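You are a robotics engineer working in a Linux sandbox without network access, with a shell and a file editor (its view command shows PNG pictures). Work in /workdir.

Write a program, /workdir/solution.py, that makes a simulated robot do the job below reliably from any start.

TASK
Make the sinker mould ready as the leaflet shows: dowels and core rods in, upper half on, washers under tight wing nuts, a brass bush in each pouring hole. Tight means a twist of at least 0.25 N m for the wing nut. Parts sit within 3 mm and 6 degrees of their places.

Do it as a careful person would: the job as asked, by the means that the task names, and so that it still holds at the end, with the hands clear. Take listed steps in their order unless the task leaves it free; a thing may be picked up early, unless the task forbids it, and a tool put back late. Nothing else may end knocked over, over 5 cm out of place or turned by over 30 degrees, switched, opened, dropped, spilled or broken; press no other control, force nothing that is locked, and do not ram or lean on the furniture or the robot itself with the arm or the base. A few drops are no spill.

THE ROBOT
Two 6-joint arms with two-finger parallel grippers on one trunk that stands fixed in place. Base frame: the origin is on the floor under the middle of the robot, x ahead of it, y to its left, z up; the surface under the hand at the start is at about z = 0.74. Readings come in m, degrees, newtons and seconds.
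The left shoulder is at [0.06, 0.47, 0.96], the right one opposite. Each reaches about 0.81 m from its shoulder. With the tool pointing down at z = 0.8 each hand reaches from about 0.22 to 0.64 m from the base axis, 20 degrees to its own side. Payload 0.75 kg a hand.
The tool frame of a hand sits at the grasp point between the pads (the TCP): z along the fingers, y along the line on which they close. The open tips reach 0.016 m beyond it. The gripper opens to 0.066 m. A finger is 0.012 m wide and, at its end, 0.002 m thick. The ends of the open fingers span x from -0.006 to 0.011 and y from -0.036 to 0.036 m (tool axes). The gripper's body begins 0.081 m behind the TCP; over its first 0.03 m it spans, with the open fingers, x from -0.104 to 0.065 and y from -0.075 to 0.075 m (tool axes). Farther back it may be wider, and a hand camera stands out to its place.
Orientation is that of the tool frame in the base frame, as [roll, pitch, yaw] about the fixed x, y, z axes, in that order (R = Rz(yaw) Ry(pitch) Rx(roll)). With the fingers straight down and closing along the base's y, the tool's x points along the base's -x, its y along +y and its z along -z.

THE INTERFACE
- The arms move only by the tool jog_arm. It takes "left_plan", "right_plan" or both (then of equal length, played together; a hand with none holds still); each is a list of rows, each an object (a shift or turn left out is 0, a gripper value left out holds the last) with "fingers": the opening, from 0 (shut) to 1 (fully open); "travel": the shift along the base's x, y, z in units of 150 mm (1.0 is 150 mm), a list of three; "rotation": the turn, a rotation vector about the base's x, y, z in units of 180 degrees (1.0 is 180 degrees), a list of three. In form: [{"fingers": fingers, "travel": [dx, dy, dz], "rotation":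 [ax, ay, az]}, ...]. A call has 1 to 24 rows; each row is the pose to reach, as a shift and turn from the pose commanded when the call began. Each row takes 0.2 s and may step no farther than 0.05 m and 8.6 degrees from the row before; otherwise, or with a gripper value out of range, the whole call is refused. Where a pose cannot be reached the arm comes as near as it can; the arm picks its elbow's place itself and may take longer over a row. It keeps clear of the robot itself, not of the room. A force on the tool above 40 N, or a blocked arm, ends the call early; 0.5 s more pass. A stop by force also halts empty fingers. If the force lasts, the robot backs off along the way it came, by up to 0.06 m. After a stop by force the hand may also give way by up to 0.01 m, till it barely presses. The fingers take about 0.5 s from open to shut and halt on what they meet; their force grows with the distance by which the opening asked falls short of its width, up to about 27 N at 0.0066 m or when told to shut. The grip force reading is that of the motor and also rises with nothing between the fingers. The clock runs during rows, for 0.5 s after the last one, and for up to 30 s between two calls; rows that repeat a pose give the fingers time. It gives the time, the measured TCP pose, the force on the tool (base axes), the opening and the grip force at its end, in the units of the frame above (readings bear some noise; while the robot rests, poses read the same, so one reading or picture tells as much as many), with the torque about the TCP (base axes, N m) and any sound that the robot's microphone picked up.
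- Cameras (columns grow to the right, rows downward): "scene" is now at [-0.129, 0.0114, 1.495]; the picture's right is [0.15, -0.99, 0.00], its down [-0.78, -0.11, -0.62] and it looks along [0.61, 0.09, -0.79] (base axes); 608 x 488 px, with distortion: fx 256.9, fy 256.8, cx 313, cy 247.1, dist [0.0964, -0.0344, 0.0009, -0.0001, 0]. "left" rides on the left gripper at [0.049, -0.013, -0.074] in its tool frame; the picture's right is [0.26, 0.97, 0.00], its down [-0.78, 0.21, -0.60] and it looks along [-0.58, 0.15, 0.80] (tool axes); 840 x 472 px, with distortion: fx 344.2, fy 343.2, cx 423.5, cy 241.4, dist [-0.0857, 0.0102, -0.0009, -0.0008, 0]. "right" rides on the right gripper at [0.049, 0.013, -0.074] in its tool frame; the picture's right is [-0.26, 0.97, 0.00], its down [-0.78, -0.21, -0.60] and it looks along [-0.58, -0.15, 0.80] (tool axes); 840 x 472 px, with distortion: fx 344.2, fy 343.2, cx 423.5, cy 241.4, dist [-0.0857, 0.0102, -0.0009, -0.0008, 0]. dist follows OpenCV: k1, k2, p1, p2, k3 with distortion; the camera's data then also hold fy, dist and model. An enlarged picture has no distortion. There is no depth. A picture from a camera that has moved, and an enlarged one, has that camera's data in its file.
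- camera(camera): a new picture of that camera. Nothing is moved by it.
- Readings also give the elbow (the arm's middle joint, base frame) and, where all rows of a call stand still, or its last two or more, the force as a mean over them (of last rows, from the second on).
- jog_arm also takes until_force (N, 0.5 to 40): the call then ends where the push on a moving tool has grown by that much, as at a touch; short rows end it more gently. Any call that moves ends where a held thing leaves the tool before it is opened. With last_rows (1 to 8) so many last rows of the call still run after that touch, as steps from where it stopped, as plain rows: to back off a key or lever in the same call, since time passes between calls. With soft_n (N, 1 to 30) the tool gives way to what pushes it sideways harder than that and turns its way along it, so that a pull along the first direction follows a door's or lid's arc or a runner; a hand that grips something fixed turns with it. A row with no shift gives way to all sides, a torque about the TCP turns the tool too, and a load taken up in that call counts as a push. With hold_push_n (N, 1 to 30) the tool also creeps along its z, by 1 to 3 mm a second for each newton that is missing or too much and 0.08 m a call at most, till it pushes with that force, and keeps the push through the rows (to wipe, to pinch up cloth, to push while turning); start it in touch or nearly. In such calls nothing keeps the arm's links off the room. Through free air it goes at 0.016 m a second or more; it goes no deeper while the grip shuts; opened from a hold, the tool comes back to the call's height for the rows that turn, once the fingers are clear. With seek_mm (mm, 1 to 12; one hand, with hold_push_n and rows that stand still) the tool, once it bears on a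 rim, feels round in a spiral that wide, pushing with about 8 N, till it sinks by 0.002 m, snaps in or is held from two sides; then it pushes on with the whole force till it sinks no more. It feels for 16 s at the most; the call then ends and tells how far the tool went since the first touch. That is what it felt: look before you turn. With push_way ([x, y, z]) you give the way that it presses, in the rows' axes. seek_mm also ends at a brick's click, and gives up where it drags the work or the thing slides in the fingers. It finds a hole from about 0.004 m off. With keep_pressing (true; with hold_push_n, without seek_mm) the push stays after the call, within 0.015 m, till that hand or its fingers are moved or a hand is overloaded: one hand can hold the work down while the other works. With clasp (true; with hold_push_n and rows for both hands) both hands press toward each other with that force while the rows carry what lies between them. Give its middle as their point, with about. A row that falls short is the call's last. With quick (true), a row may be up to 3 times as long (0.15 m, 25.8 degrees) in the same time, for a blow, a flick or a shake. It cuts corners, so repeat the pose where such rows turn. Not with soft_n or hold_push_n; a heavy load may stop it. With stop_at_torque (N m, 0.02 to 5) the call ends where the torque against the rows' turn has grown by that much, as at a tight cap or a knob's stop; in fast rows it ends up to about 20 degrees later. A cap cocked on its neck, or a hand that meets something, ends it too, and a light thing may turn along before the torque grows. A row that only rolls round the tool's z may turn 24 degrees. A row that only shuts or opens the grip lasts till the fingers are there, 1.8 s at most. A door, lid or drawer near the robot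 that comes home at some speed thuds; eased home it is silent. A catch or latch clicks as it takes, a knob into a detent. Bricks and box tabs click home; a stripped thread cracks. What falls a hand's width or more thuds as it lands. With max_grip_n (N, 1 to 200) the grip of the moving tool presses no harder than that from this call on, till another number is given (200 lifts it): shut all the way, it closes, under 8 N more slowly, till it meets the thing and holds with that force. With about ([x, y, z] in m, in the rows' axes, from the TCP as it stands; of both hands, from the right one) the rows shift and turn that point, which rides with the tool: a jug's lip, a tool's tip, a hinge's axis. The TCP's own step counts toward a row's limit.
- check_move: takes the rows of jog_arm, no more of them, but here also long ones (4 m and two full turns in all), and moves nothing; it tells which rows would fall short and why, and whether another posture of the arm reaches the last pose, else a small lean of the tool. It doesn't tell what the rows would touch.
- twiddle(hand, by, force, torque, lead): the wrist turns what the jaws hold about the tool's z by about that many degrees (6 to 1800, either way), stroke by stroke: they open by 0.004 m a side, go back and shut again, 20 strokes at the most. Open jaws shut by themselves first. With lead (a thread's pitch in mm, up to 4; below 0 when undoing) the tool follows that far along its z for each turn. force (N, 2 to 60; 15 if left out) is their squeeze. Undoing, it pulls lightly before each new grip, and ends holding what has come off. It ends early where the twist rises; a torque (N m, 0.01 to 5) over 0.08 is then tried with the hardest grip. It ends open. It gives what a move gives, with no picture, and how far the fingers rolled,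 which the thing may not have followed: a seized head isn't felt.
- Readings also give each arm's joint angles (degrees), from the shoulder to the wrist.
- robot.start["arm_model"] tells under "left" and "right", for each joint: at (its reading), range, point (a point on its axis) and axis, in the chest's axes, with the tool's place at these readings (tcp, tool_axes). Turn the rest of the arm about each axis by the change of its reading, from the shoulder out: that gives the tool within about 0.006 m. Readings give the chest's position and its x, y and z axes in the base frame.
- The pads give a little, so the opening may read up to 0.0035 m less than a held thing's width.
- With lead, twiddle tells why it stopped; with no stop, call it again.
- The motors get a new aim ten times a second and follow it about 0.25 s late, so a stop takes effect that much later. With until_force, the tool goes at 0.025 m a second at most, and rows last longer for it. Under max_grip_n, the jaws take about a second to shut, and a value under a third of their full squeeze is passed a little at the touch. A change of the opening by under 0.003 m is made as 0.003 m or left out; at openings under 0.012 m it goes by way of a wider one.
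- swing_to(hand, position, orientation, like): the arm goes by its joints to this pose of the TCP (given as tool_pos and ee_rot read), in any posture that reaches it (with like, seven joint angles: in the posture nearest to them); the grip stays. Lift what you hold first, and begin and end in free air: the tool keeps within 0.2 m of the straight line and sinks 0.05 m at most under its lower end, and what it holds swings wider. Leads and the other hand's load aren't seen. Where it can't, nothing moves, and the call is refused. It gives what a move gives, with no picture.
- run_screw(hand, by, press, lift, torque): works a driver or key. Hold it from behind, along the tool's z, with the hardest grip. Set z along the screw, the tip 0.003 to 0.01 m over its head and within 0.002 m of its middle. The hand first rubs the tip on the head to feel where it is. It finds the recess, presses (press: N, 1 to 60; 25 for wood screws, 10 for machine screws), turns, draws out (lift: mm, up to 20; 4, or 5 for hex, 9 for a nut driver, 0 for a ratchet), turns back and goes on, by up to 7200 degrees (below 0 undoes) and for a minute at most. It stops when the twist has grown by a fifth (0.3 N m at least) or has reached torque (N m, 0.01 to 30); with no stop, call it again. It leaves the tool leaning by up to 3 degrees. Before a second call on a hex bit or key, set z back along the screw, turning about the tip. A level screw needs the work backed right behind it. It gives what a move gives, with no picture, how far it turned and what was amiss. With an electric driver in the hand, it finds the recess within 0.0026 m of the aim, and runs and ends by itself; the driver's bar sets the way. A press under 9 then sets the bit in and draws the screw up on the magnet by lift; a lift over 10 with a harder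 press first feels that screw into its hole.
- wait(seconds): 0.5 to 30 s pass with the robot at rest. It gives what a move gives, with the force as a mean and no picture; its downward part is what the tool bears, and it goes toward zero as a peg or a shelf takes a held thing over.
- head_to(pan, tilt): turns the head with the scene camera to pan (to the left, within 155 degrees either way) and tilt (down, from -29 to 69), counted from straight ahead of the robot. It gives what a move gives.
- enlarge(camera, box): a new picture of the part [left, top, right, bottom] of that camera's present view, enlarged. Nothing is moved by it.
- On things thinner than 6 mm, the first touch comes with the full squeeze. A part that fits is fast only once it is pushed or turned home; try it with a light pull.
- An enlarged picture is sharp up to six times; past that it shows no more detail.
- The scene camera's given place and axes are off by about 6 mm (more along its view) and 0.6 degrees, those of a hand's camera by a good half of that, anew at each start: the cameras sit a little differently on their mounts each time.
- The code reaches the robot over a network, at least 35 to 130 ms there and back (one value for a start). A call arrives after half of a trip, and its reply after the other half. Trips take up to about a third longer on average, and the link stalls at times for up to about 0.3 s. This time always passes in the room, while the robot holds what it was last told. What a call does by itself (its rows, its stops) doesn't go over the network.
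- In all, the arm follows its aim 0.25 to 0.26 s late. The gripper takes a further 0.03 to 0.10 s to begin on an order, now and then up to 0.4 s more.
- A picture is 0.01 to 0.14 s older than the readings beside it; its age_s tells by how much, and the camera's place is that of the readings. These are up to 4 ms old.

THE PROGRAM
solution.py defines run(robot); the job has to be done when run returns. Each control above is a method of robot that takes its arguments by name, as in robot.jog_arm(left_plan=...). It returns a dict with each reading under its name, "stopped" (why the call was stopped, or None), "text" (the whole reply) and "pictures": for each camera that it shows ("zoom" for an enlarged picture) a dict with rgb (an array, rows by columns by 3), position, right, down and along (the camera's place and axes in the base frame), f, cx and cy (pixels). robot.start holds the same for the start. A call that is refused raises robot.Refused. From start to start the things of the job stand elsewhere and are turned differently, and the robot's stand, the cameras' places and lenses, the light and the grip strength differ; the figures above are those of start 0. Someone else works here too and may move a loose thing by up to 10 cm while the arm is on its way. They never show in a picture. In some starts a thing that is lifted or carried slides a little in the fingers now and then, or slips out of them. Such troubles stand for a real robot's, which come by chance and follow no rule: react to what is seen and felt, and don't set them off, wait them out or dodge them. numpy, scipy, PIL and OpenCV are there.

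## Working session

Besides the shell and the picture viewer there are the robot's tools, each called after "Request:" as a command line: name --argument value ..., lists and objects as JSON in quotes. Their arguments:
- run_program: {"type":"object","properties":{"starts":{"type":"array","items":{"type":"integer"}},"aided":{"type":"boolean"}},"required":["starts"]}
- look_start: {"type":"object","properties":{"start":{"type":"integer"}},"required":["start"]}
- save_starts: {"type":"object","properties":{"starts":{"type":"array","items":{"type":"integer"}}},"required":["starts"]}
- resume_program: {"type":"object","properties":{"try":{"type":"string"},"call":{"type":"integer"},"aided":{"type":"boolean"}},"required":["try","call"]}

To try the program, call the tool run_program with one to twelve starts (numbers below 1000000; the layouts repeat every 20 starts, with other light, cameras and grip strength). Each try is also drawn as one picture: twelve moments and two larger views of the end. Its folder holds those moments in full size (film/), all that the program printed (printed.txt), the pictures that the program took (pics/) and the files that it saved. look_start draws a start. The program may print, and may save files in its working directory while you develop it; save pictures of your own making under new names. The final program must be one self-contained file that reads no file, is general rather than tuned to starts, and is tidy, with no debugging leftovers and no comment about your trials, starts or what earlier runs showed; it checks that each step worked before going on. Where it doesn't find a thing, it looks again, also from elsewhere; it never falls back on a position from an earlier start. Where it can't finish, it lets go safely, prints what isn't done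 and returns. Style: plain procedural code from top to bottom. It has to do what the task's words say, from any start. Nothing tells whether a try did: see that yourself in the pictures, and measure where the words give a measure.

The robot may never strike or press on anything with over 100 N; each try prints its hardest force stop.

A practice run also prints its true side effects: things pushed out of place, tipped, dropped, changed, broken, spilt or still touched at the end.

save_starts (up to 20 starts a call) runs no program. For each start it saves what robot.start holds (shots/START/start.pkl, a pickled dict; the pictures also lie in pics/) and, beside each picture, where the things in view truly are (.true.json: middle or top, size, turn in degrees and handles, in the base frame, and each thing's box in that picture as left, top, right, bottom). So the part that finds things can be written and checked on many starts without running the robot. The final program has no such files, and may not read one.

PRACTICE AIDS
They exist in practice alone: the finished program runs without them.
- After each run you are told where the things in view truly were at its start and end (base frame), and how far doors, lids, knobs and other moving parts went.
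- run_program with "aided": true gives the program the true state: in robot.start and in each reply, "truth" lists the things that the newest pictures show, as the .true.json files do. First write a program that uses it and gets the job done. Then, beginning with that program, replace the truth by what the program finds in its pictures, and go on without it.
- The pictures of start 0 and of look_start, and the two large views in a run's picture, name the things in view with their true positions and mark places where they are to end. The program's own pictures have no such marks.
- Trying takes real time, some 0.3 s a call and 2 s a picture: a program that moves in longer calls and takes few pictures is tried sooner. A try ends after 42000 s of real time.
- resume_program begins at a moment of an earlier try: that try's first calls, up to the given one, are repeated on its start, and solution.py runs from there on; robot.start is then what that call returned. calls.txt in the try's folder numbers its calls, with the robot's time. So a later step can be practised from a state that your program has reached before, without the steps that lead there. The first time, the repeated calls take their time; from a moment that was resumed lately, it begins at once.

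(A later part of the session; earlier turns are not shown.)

```bash
cd /workdir; ls; wc -l src/*
```

```text
bench
data
dev
m.png
pics
runs
shots
show_true.py
solution.py
src
src_bak18
src_bak32
src_bak33
src_bak36
src_bak37
src_bak41
src_bak42
src_bak43
src_bak44
start0
   167 src/p1_geom.py
   100 src/p2_forms.py
   121 src/p3_arm.py
   368 src/p4_see.py
   425 src/p5_find.py
   427 src/p6_plan.py
   176 src/p7_move.py
   522 src/p8_handle.py
   361 src/p9_job.py
  2667 total
```

```bash
cd /workdir; cat src/p1_geom.py src/p2_forms.py src/p3_arm.py
```

```text
"""Makes the sinker mould ready.

Everything on the bench is a wire model that is laid on the edges in the pictures. One Kalman filter holds
the places of the things together with the errors of the cameras and of the arms' readings. Each part is
taken to its seat by the cheapest chain of grips, and is set down on the way where it has to be turned up
or passed to the other hand.
"""
from itertools import product

import cv2
import numpy as np
from scipy.spatial.transform import Rotation

MM = 0.001
DEG = np.pi / 180
TABLE = 0.74
EX, EY, EZ = np.eye(3)
HANDS = ("left", "right")


class Record:
    """Named values."""

    def __init__(self, **values):
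        vars(self).update(values)


class Trouble(Exception):
    """A step did not go as it should."""


# ---------------------------------------------------------------- poses

def unit(v):
    return v / np.maximum(np.linalg.norm(v, axis=-1, keepdims=True), 1e-12)


def turn(vector):
    return cv2.Rodrigues(np.asarray(vector, float))[0]


def turn_of(R):
    return Rotation.from_matrix(R).as_rotvec()


def pose(p=(0, 0, 0), R=np.eye(3)):
    T = np.eye(4)
    T[:3, :3], T[:3, 3] = R, p
    return T


def spin(axis, angle):
    """Poses turned by one angle or many about the x (0), y (1) or z (2) axis."""
    T = np.zeros(np.shape(angle) + (4, 4))
    i, j = (axis + 1) % 3, (axis + 2) % 3
    T[..., i, i] = T[..., j, j] = np.cos(angle)
    T[..., j, i], T[..., i, j] = np.sin(angle), -np.sin(angle)
    T[..., axis, axis] = T[..., 3, 3] = 1
    return T


def inverse(T):
    return pose(-T[:3, :3].T @ T[:3, 3], T[:3, :3].T)


def apply(T, points):
    return np.asarray(points) @ T[:3, :3].T + T[:3, 3]


def nudge(T, d):
    """T shifted by d[:3] and turned about its own origin by d[3:], both in the outer axes."""
    return pose(T[:3, 3] + d[:3], turn(d[3:]) @ T[:3, :3])


def gap(A, B):
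    """The nudge that takes B to A."""
    return np.r_[A[:3, 3] - B[:3, 3], turn_of(A[:3, :3] @ B[:3, :3].T)]


def lever(start, end):
    """Restates a nudge about the point start as one about the point end."""
    M = np.eye(6)
    M[:3, 3:] = np.cross(np.eye(3), end - start).T
    return M


def both(R):
    """Restates a nudge given in the axes R in the outer axes."""
    return np.kron(np.eye(2), R)


def raised(T, height):
    return pose(EZ * height) @ T


def yaw_of(T):
    return np.arctan2(T[1, 0], T[0, 0])


def angle_between(a, b):
    return np.arccos(np.clip(a @ b, -1, 1))


def doubt(shift, angle):
    """The covariance of a nudge from its deviations in millimetres and degrees, one for all axes or one each."""
    return np.diag(np.r_[np.ones(3) * shift * MM, np.ones(3) * angle * DEG] ** 2)


# ---------------------------------------------------------------- wire models (millimetres)

def loft(lo, hi, smooth=False, trust=(1, 1, 1), colour=None):
    """A convex solid between two polygons; trust weighs its lower, side and upper edges."""
    lo, hi = np.array(lo, float) * MM, np.array(hi, float) * MM
    middle = (lo + hi).mean(0) / 2
    lo2, hi2 = np.roll(lo, -1, 0), np.roll(hi, -1, 0)
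    normals = np.vstack([np.cross(hi2 - lo, hi - lo2), np.cross(lo, lo2).sum(0), np.cross(hi, hi2).sum(0)])
    anchors = np.vstack([(lo + lo2 + hi + hi2) / 4, lo.mean(0), hi.mean(0)])
    normals = unit(normals) * np.sign((normals * (anchors - middle)).sum(1, keepdims=True))
    edges = []
    for i in range(len(lo)):
        edges += [(lo[i], lo2[i], normals[i], normals[-2], True, trust[0]),
                  (lo[i], hi[i], normals[i], normals[(i - 1) % len(lo)], not smooth, trust[1]),
                  (hi[i], hi2[i], normals[i], normals[-1], True, trust[2])]
    corners = np.vstack([lo, hi])
    return dict(edges=edges, corners=corners, normals=normals, offsets=(normals * anchors).sum(1), colour=colour,
                middle=middle, radius=np.linalg.norm(corners - middle, axis=1).max())


def box(x0, x1, y0, y1, z0, z1, trust=(1, 1, 1), colour=None):
    plan = [(x0, y0), (x1, y0), (x1, y1), (x0, y1)]
    return loft([(x, y, z0) for x, y in plan], [(x, y, z1) for x, y in plan], False, trust, colour)


def oval(x, y, z, rx, ry=None, count=24):
    a = np.arange(count) * 2 * np.pi / count
    grow = 2 / (1 + np.cos(np.pi / count))
    return np.c_[x + grow * rx * np.cos(a), y + grow * (ry or rx) * np.sin(a), np.full(count, z)]


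def round_bar(x, y, z0, z1, r0, r1=None, trust=(1, 1, 1), colour=None):
    return loft(oval(x, y, z0, r0), oval(x, y, z1, r1 or r0), True, trust, colour)


def mark(points, normal=EZ, trust=1, closed=True):
    """A line drawn on a face, such as the rim of a hole."""
    points = np.array(points, float) * MM
    ends = zip(points, np.roll(points, -1, 0) if closed else points[1:])
    return dict(edges=[(a, b, normal, normal, True, trust) for a, b in ends])


def shape(step, *pieces):
    """The pieces' solids, and their edges as points about step millimetres apart."""
    rows = []
    for piece in pieces:
        for a, b, n1, n2, sharp, trust in piece["edges"]:
            length = np.linalg.norm(b - a)
            count = int(length / (step * MM) + 0.63) or 1
            rows += [(a + (b - a) * (i + 0.5) / count, (b - a) / length, n1, n2, sharp, piece.get("rounding", 0) * MM,
                      trust * min(1, length / count / (step * MM)) ** 0.5) for i in range(count) if trust]
    names = ("point", "tangent", "n1", "n2", "sharp", "rounding", "trust")
    form = Record(**{name: np.array(column) for name, column in zip(names, zip(*rows))})
    form.solids = [piece for piece in pieces if "corners" in piece]
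    form.corners = np.vstack([solid["corners"] for solid in form.solids])
    form.middle = (form.corners.min(0) + form.corners.max(0)) / 2
    form.radius = np.linalg.norm(form.corners - form.middle, axis=1).max()
    return form


# The mould base has its origin under the middle of its plate, x along the row of cavities and the ledge at -y.
BLOCK_Y, PLATE_TOP, BLOCK_TOP, UPPER_TOP, STUD_TOP = 18, 9.7, 32, 48, 60
STUD_X, DOWEL_X, DOWEL_Y = (-106, 106), (-89, 89), 15
CAVITY_X = (-68, -34, 0, 34, 68)
BOARD_TOP = 12


def base_pieces():
    y, z = BLOCK_Y, BLOCK_TOP
    pieces = [box(-130, 130, -55, 55, 0, PLATE_TOP, (0.05, 0.3, 0.5), "dark"),
              box(-84, 84, -45, y - 26, PLATE_TOP, 25, (0.1, 0.3, 0.3), "dark"),
              box(-120, 120, y - 26, y + 26, PLATE_TOP, z, (0.3, 1, 1), "grey"),
              box(-84, 84, -45, -41.5, 25, 28, (0, 0.3, 0.3))]
    for i, x in enumerate(CAVITY_X):
        pieces.append(mark(oval(x, y, z, 6.5 + 0.74 * i, 9.7 + 1.1 * i), trust=0.7))
        pieces += [mark([(x + s, y + t * 16, z), (x + s, y + t * 25, z)], trust=0.5, closed=False)
                   for s in (-2.15, 2.15) for t in (-1, 1)]
    pieces += [round_bar(x, y, z, STUD_TOP - 0.5, 3.9, trust=(0.3, 0.7, 0.3)) for x in STUD_X]
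    pieces += [mark(oval(x, y + DOWEL_Y, z, 5.1)) for x in DOWEL_X]
    pieces += [mark([(x, y - 26, 11), (x, y - 26, z - 1)], -EY, closed=False) for x in (-112, -100)]
    return pieces


def upper_pieces(y, z):
    """The upper half with its middle at y and z."""
    holes = [(x, y, 5.2) for x in CAVITY_X] + [(x, y, 4.7) for x in STUD_X] + [(x, y + DOWEL_Y, 5.3) for x in DOWEL_X]
    return [box(-120, 120, y - 26, y + 26, z - 8, z + 8, (0.3, 1, 1)),
            box(-120, 120, y - 26, y + 26, z + 7, z + 8, (0, 0, 0), "grey"),
            box(-112, -100, y - 25.9, y - 17, z + 7, z + 8.05, (0, 0, 1), "red"),
            *[mark(oval(*middle, z + 8, r)) for *middle, r in holes]]


def nut_board_form():
    return shape(6, box(-130, 130, -110, 110, 0, BOARD_TOP, (0, 0.3, 1), "wood"),
                 box(-45, 45, -25, 1, BOARD_TOP, 22, (0.2, 0.5, 0.7)),
                 *[mark(oval(x, -12, 22, 5.6), trust=1.5) for x in (-25, 25)],
                 *[round_bar(x, -65, BOARD_TOP, 16.6, 2.6, trust=(0, 0.3, 0.3)) for x in (30, 90)],
                 *[round_bar(x, -65, BOARD_TOP, top, r, trust=(0, 0, 0)) for x in (-30, -90) for top, r in ((19, 7), (23, 2.6))])


def rod_board_form():
    return shape(6, box(-130, 130, -110, 110, 0, BOARD_TOP, (0, 0.3, 1), "wood"),
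                 box(-115, 115, 52, 78, BOARD_TOP, 22, (0.2, 0.5, 0.7)),
                 box(-115, 115, -15, -9, BOARD_TOP, 16.5, (0.1, 0.3, 0.3)),
                 *[mark(oval(46 * i, 65, 22, 5.6), trust=1.5) for i in range(-2, 3)])


def nut_form():
    wing = np.array([(7.5, 0, -8.5), (18.2, 0, -0.4), (19.1, 0, 5.3), (17.3, 0, 9.2), (11.7, 0, 9.5), (6.7, 0, 0.6)])
    return shape(1.3, round_bar(0, 0, -10, -0.6, 7.8, colour="grey"),
                 *[loft(wing * [s, 1, 1] - 1.8 * EY, wing * [s, 1, 1] + 1.8 * EY, colour="grey") for s in (-1, 1)],
                 mark(oval(0, 0, -10, 4.55), -EZ, 0.7), mark(oval(0, 0, -0.6, 4.55), EZ, 0.7))


def finger_form(side):
    """One finger in the tool's axes with the jaws shut; only its tip is true enough to be fitted."""
    mirror = np.array([1, side, 1])
    tip = np.array([(-1.75, 0, 16.7), (8.1, 0, 16.7), (8.1, 1.7, 16.7), (-1.75, 1.7, 16.7)]) * mirror
    waist = np.array([(-9.75, 2.2, -6.3), (12.85, 2.4, -6.3), (12.7, 11.7, -6.3), (-9.75, 11.7, -6.3)]) * mirror
    root = 2 * waist - tip
    heel = np.array([(-27, 7, -60), (21, 7, -60), (21, 38, -60), (-27, 38, -60)]) * mirror
    knuckle = [oval(8, -48, y, 18, count=12)[:, [0, 2, 1]] * mirror for y in (6, 28)]
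    return shape(0.9, loft(waist, tip, True, (0, 1, 1)),
                 *[loft(*ends, trust=(0, 0, 0)) for ends in ((root, waist), (heel, root), knuckle)])


# A small part has its origin in its middle and z along its axis: up when it is seated, for a rod toward its tip.
FORMS = {
    "base": shape(4, *base_pieces()), "upper": shape(4, *upper_pieces(0, 0)),
    "mould": shape(4, *base_pieces(), *upper_pieces(BLOCK_Y, UPPER_TOP - 8)),
    "nut board": nut_board_form(), "rod board": rod_board_form(), "nut": nut_form(),
    "dowel": shape(1.5, round_bar(0, 0, -13, 13, 4.9, trust=(0.3, 1, 0.3), colour="dark"),
                   *[round_bar(0, 0, 13 * end, 15 * end, 4.9, 3.5, (0, 1, 0.8), "dark") for end in (-1, 1)]),
    "washer": shape(1.5, round_bar(0, 0, -2, 2, 10.9, colour="dark"),
                    mark(oval(0, 0, 2, 4.5), EZ, 0.5), mark(oval(0, 0, -2, 4.5), -EZ, 0.5)),
    "rod": shape(2.5, dict(box(-6.5, 6.5, -6.5, 6.5, -44, -14, colour="orange"), rounding=1.15),
                 round_bar(0, 0, -14, 44, 2, trust=(0.3, 1, 0.7), colour="dark")),
    "bush": shape(2, round_bar(0, 0, -3.4, 11.2, 10.8, colour="brass"),
                  round_bar(0, 0, -11, -3.4, 4.5, trust=(1, 1, 0.3), colour="brass"),
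                  mark(oval(0, 0, 11.2, 9.35), EZ), mark(oval(0, 0, -11, 2.5), -EZ)),
    "lettering": shape(50, box(-34, 34, BLOCK_Y - 24, BLOCK_Y - 14.5, UPPER_TOP - 0.1, UPPER_TOP)),
    "finger -": finger_form(-1), "finger +": finger_form(1),
    "gripper": shape(50, box(-115, 66, -22, 22, -130, -72), box(-25, 30, -80, 80, -130, -70),
                     box(-45, 45, -45, 45, -260, -100)),
}
# The base is called the mould once the upper half is on it.
BOARDS = ("nut board", "rod board")
FITTINGS = ("base", *BOARDS, "mould")
LARGE = FITTINGS + ("upper",)
ROUND = ("bush", "dowel", "washer")
PARTS = dict(dowel=2, rod=5, upper=1, washer=2, nut=2, bush=5)

# Where the parts belong, in the axes of the base.
SEATS = {"dowel": [pose(MM * np.array([x, BLOCK_Y + DOWEL_Y, BLOCK_TOP])) for x in DOWEL_X],
         "rod": [pose(MM * np.array([x, 4.5, BLOCK_TOP])) @ spin(0, -np.pi / 2) for x in CAVITY_X],
         "upper": [pose(MM * np.array([0, BLOCK_Y, UPPER_TOP - 8]))],
         "washer": [pose(MM * np.array([x, BLOCK_Y, UPPER_TOP + 2])) for x in STUD_X],
         "nut": [pose(MM * np.array([x, BLOCK_Y, UPPER_TOP + 14])) for x in STUD_X],
         "bush": [pose(MM * np.array([x, BLOCK_Y, UPPER_TOP + 3.4])) for x in CAVITY_X]}

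# ---------------------------------------------------------------- the arms

SHOULDER = {"left": np.array([0.06, 0.47, 0.96]), "right": np.array([0.06, -0.47, 0.96])}
UPPER_ARM, FOREARM, WRIST_TO_TCP = np.array([0.06, 0, 0.3]), 0.3, 0.2
JOINT_AXES = (2, 1, 1, 0, 1, 0)
JOINT_LOW, JOINT_HIGH = np.array([[-100, -70, 20, -130, 10, -174], [100, 70, 165, 130, 124, 174]]) * DEG
LONGEST_REACH = 0.599
STIFFNESS = np.array([43, 265, 227, 10, 37, 10.4])
FRICTION_LAG = np.array([0.11, 1.1, 0.45, 0.1, 0.25, 0.15]) * DEG
DOWN = spin(1, np.pi)


def chain(hand, q):
    """The tool's pose, and a point on the axis and the axis of each joint, at the joint angles q."""
    links = (SHOULDER[hand], 0 * EX, UPPER_ARM, FOREARM * EX, 0 * EX, 0 * EX)
    T, points, axes = np.eye(4), [], []
    for link, axis, angle in zip(links, JOINT_AXES, q - [0, 0, np.pi / 2, 0, 0, 0]):
        T = T @ pose(link) @ spin(axis, angle)
        points.append(T[:3, 3])
        axes.append(T[:3, axis])
    return T @ pose(WRIST_TO_TCP * EX) @ spin(1, np.pi / 2), np.array(points), np.array(axes)


def joints_for(hand, T):
    """The joint angles for one tool pose or many, and how far the wrist then is from the shoulder."""
    wrist = T[..., :3, 3] - WRIST_TO_TCP * T[..., :3, 2] - SHOULDER[hand]
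    reach = np.linalg.norm(wrist, axis=-1)
    upper, crook = np.linalg.norm(UPPER_ARM), np.arctan2(UPPER_ARM[0], UPPER_ARM[2])
    waist = np.arctan2(wrist[..., 1], wrist[..., 0])
    shoulder = (np.arctan2(np.hypot(wrist[..., 0], wrist[..., 1]), wrist[..., 2]) - crook
                - np.arccos(np.clip((upper ** 2 + reach ** 2 - FOREARM ** 2) / (2 * upper * reach), -1, 1)))
    elbow = np.pi + crook - np.arccos(np.clip((upper ** 2 + FOREARM ** 2 - reach ** 2) / (2 * upper * FOREARM), -1, 1))
    M = spin(1, np.pi / 2 - shoulder - elbow) @ spin(2, -waist) @ T @ spin(1, -np.pi / 2)
    return np.stack([waist, shoulder, elbow, np.arctan2(M[..., 1, 0], -M[..., 2, 0]),
                     np.arccos(np.clip(M[..., 0, 0], -1, 1)), np.arctan2(M[..., 0, 1], M[..., 0, 2])], -1), reach


def yielding(hand, q, load, pull=(0, 0, 0)):
    """How far the joints give way under a pull (N) of the tool and under the share of the arm's weight and of
    a load (kg) that the motors do not make up for."""
    T, points, axes = chain(hand, q)
    torque = np.zeros(6)
    for place, count, force in ((points[2], 2, 16.6 * EZ), (points[3], 3, 4.9 * EZ),
                                (T[:3, 3], 6, (0.7 + 3.4 * load) * EZ + pull)):
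        torque[:count] += (axes[:count] * np.cross(place - points[:count], force)).sum(1)
    return torque / STIFFNESS


# The filter's state: the scene camera's error, then for each arm the errors of its joints' zeros, of its stand,
# what is left over near its present posture and the error of its camera's mount, then a nudge for each thing.
SCENE = slice(0, 6)
ZEROS, STAND, LOCAL, MOUNT = ({hand: slice(6 + 24 * i + 6 * k, 12 + 24 * i + 6 * k) for i, hand in enumerate(HANDS)}
                              for k in range(4))
FIRST_THING = 54
LOCAL_DOUBT = doubt(0.45, 0.13)


def stand_of(job, hand):
    return nudge(pose(SHOULDER[hand]), job.error[STAND[hand]]) @ pose(-SHOULDER[hand])


def tool_of(job, hand, q=None):
    """Where the tool truly is when the joints read q, or now."""
    q = job.arms[hand].q if q is None else q
    return nudge(stand_of(job, hand) @ chain(hand, q + job.error[ZEROS[hand]])[0], job.error[LOCAL[hand]])


def readings_for(job, hand, T):
    """What the joints read with the tool truly at one pose or many, and the wrist's reach."""
    local = job.error[LOCAL[hand]]
    T = np.array(T)
    T[..., :3, :3] = turn(-local[3:]) @ T[..., :3, :3]
    T[..., :3, 3] -= local[:3]
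    q, reach = joints_for(hand, inverse(stand_of(job, hand)) @ T)
    return (q - job.error[ZEROS[hand]] + np.pi) % (2 * np.pi) - np.pi, reach


def solve(job, hand, T):
    q, reach = readings_for(job, hand, T)
    if np.any(reach > LONGEST_REACH) or np.any(q < JOINT_LOW) or np.any(q > JOINT_HIGH):
        raise Trouble(f"out of the {hand} hand's reach")
    return q


def tool_sway(job, hand, point):
    """How errors of the state nudge the tool, about point."""
    T, points, axes = chain(hand, job.arms[hand].q + job.error[ZEROS[hand]])
    M = np.zeros((6, len(job.P)))
    M[:, ZEROS[hand]] = np.vstack([np.cross(axes, point - points).T, axes.T])
    M[:, STAND[hand]] = lever(SHOULDER[hand], point)
    M[:, LOCAL[hand]] = lever(T[:3, 3], point)
    return M


def loosen(job, hand, keep):
    """Forgets all but the share keep of what is known about the arm's error near its last posture."""
    part = LOCAL[hand]
    job.error[part] *= keep
    job.P[part] *= keep
    job.P[:, part] *= keep
    job.P[part, part] += (1 - keep ** 2) * LOCAL_DOUBT


def note_posture(job, hand, T):
    arm = job.arms[hand]
    moved = gap(T, arm.read)
    loosen(job, hand, np.exp(-np.linalg.norm(moved[:3]) / 0.25 - np.linalg.norm(moved[3:]) / 1.5))
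    arm.read, arm.q = T, joints_for(hand, T)[0]


def read_pose(reply, hand):
    return pose(reply[hand + "_tool_pos"], Rotation.from_euler("xyz", reply[hand + "_ee_rot"], degrees=True).as_matrix())


def note_readings(job, reply):
    for hand, arm in job.arms.items():
        note_posture(job, hand, read_pose(reply, hand))
        arm.opening, arm.force = reply[hand + "_opening"], np.array(reply[hand + "_wrist_force"])
        arm.torque = -arm.read[:3, 2] @ reply[hand + "_moment"]
```

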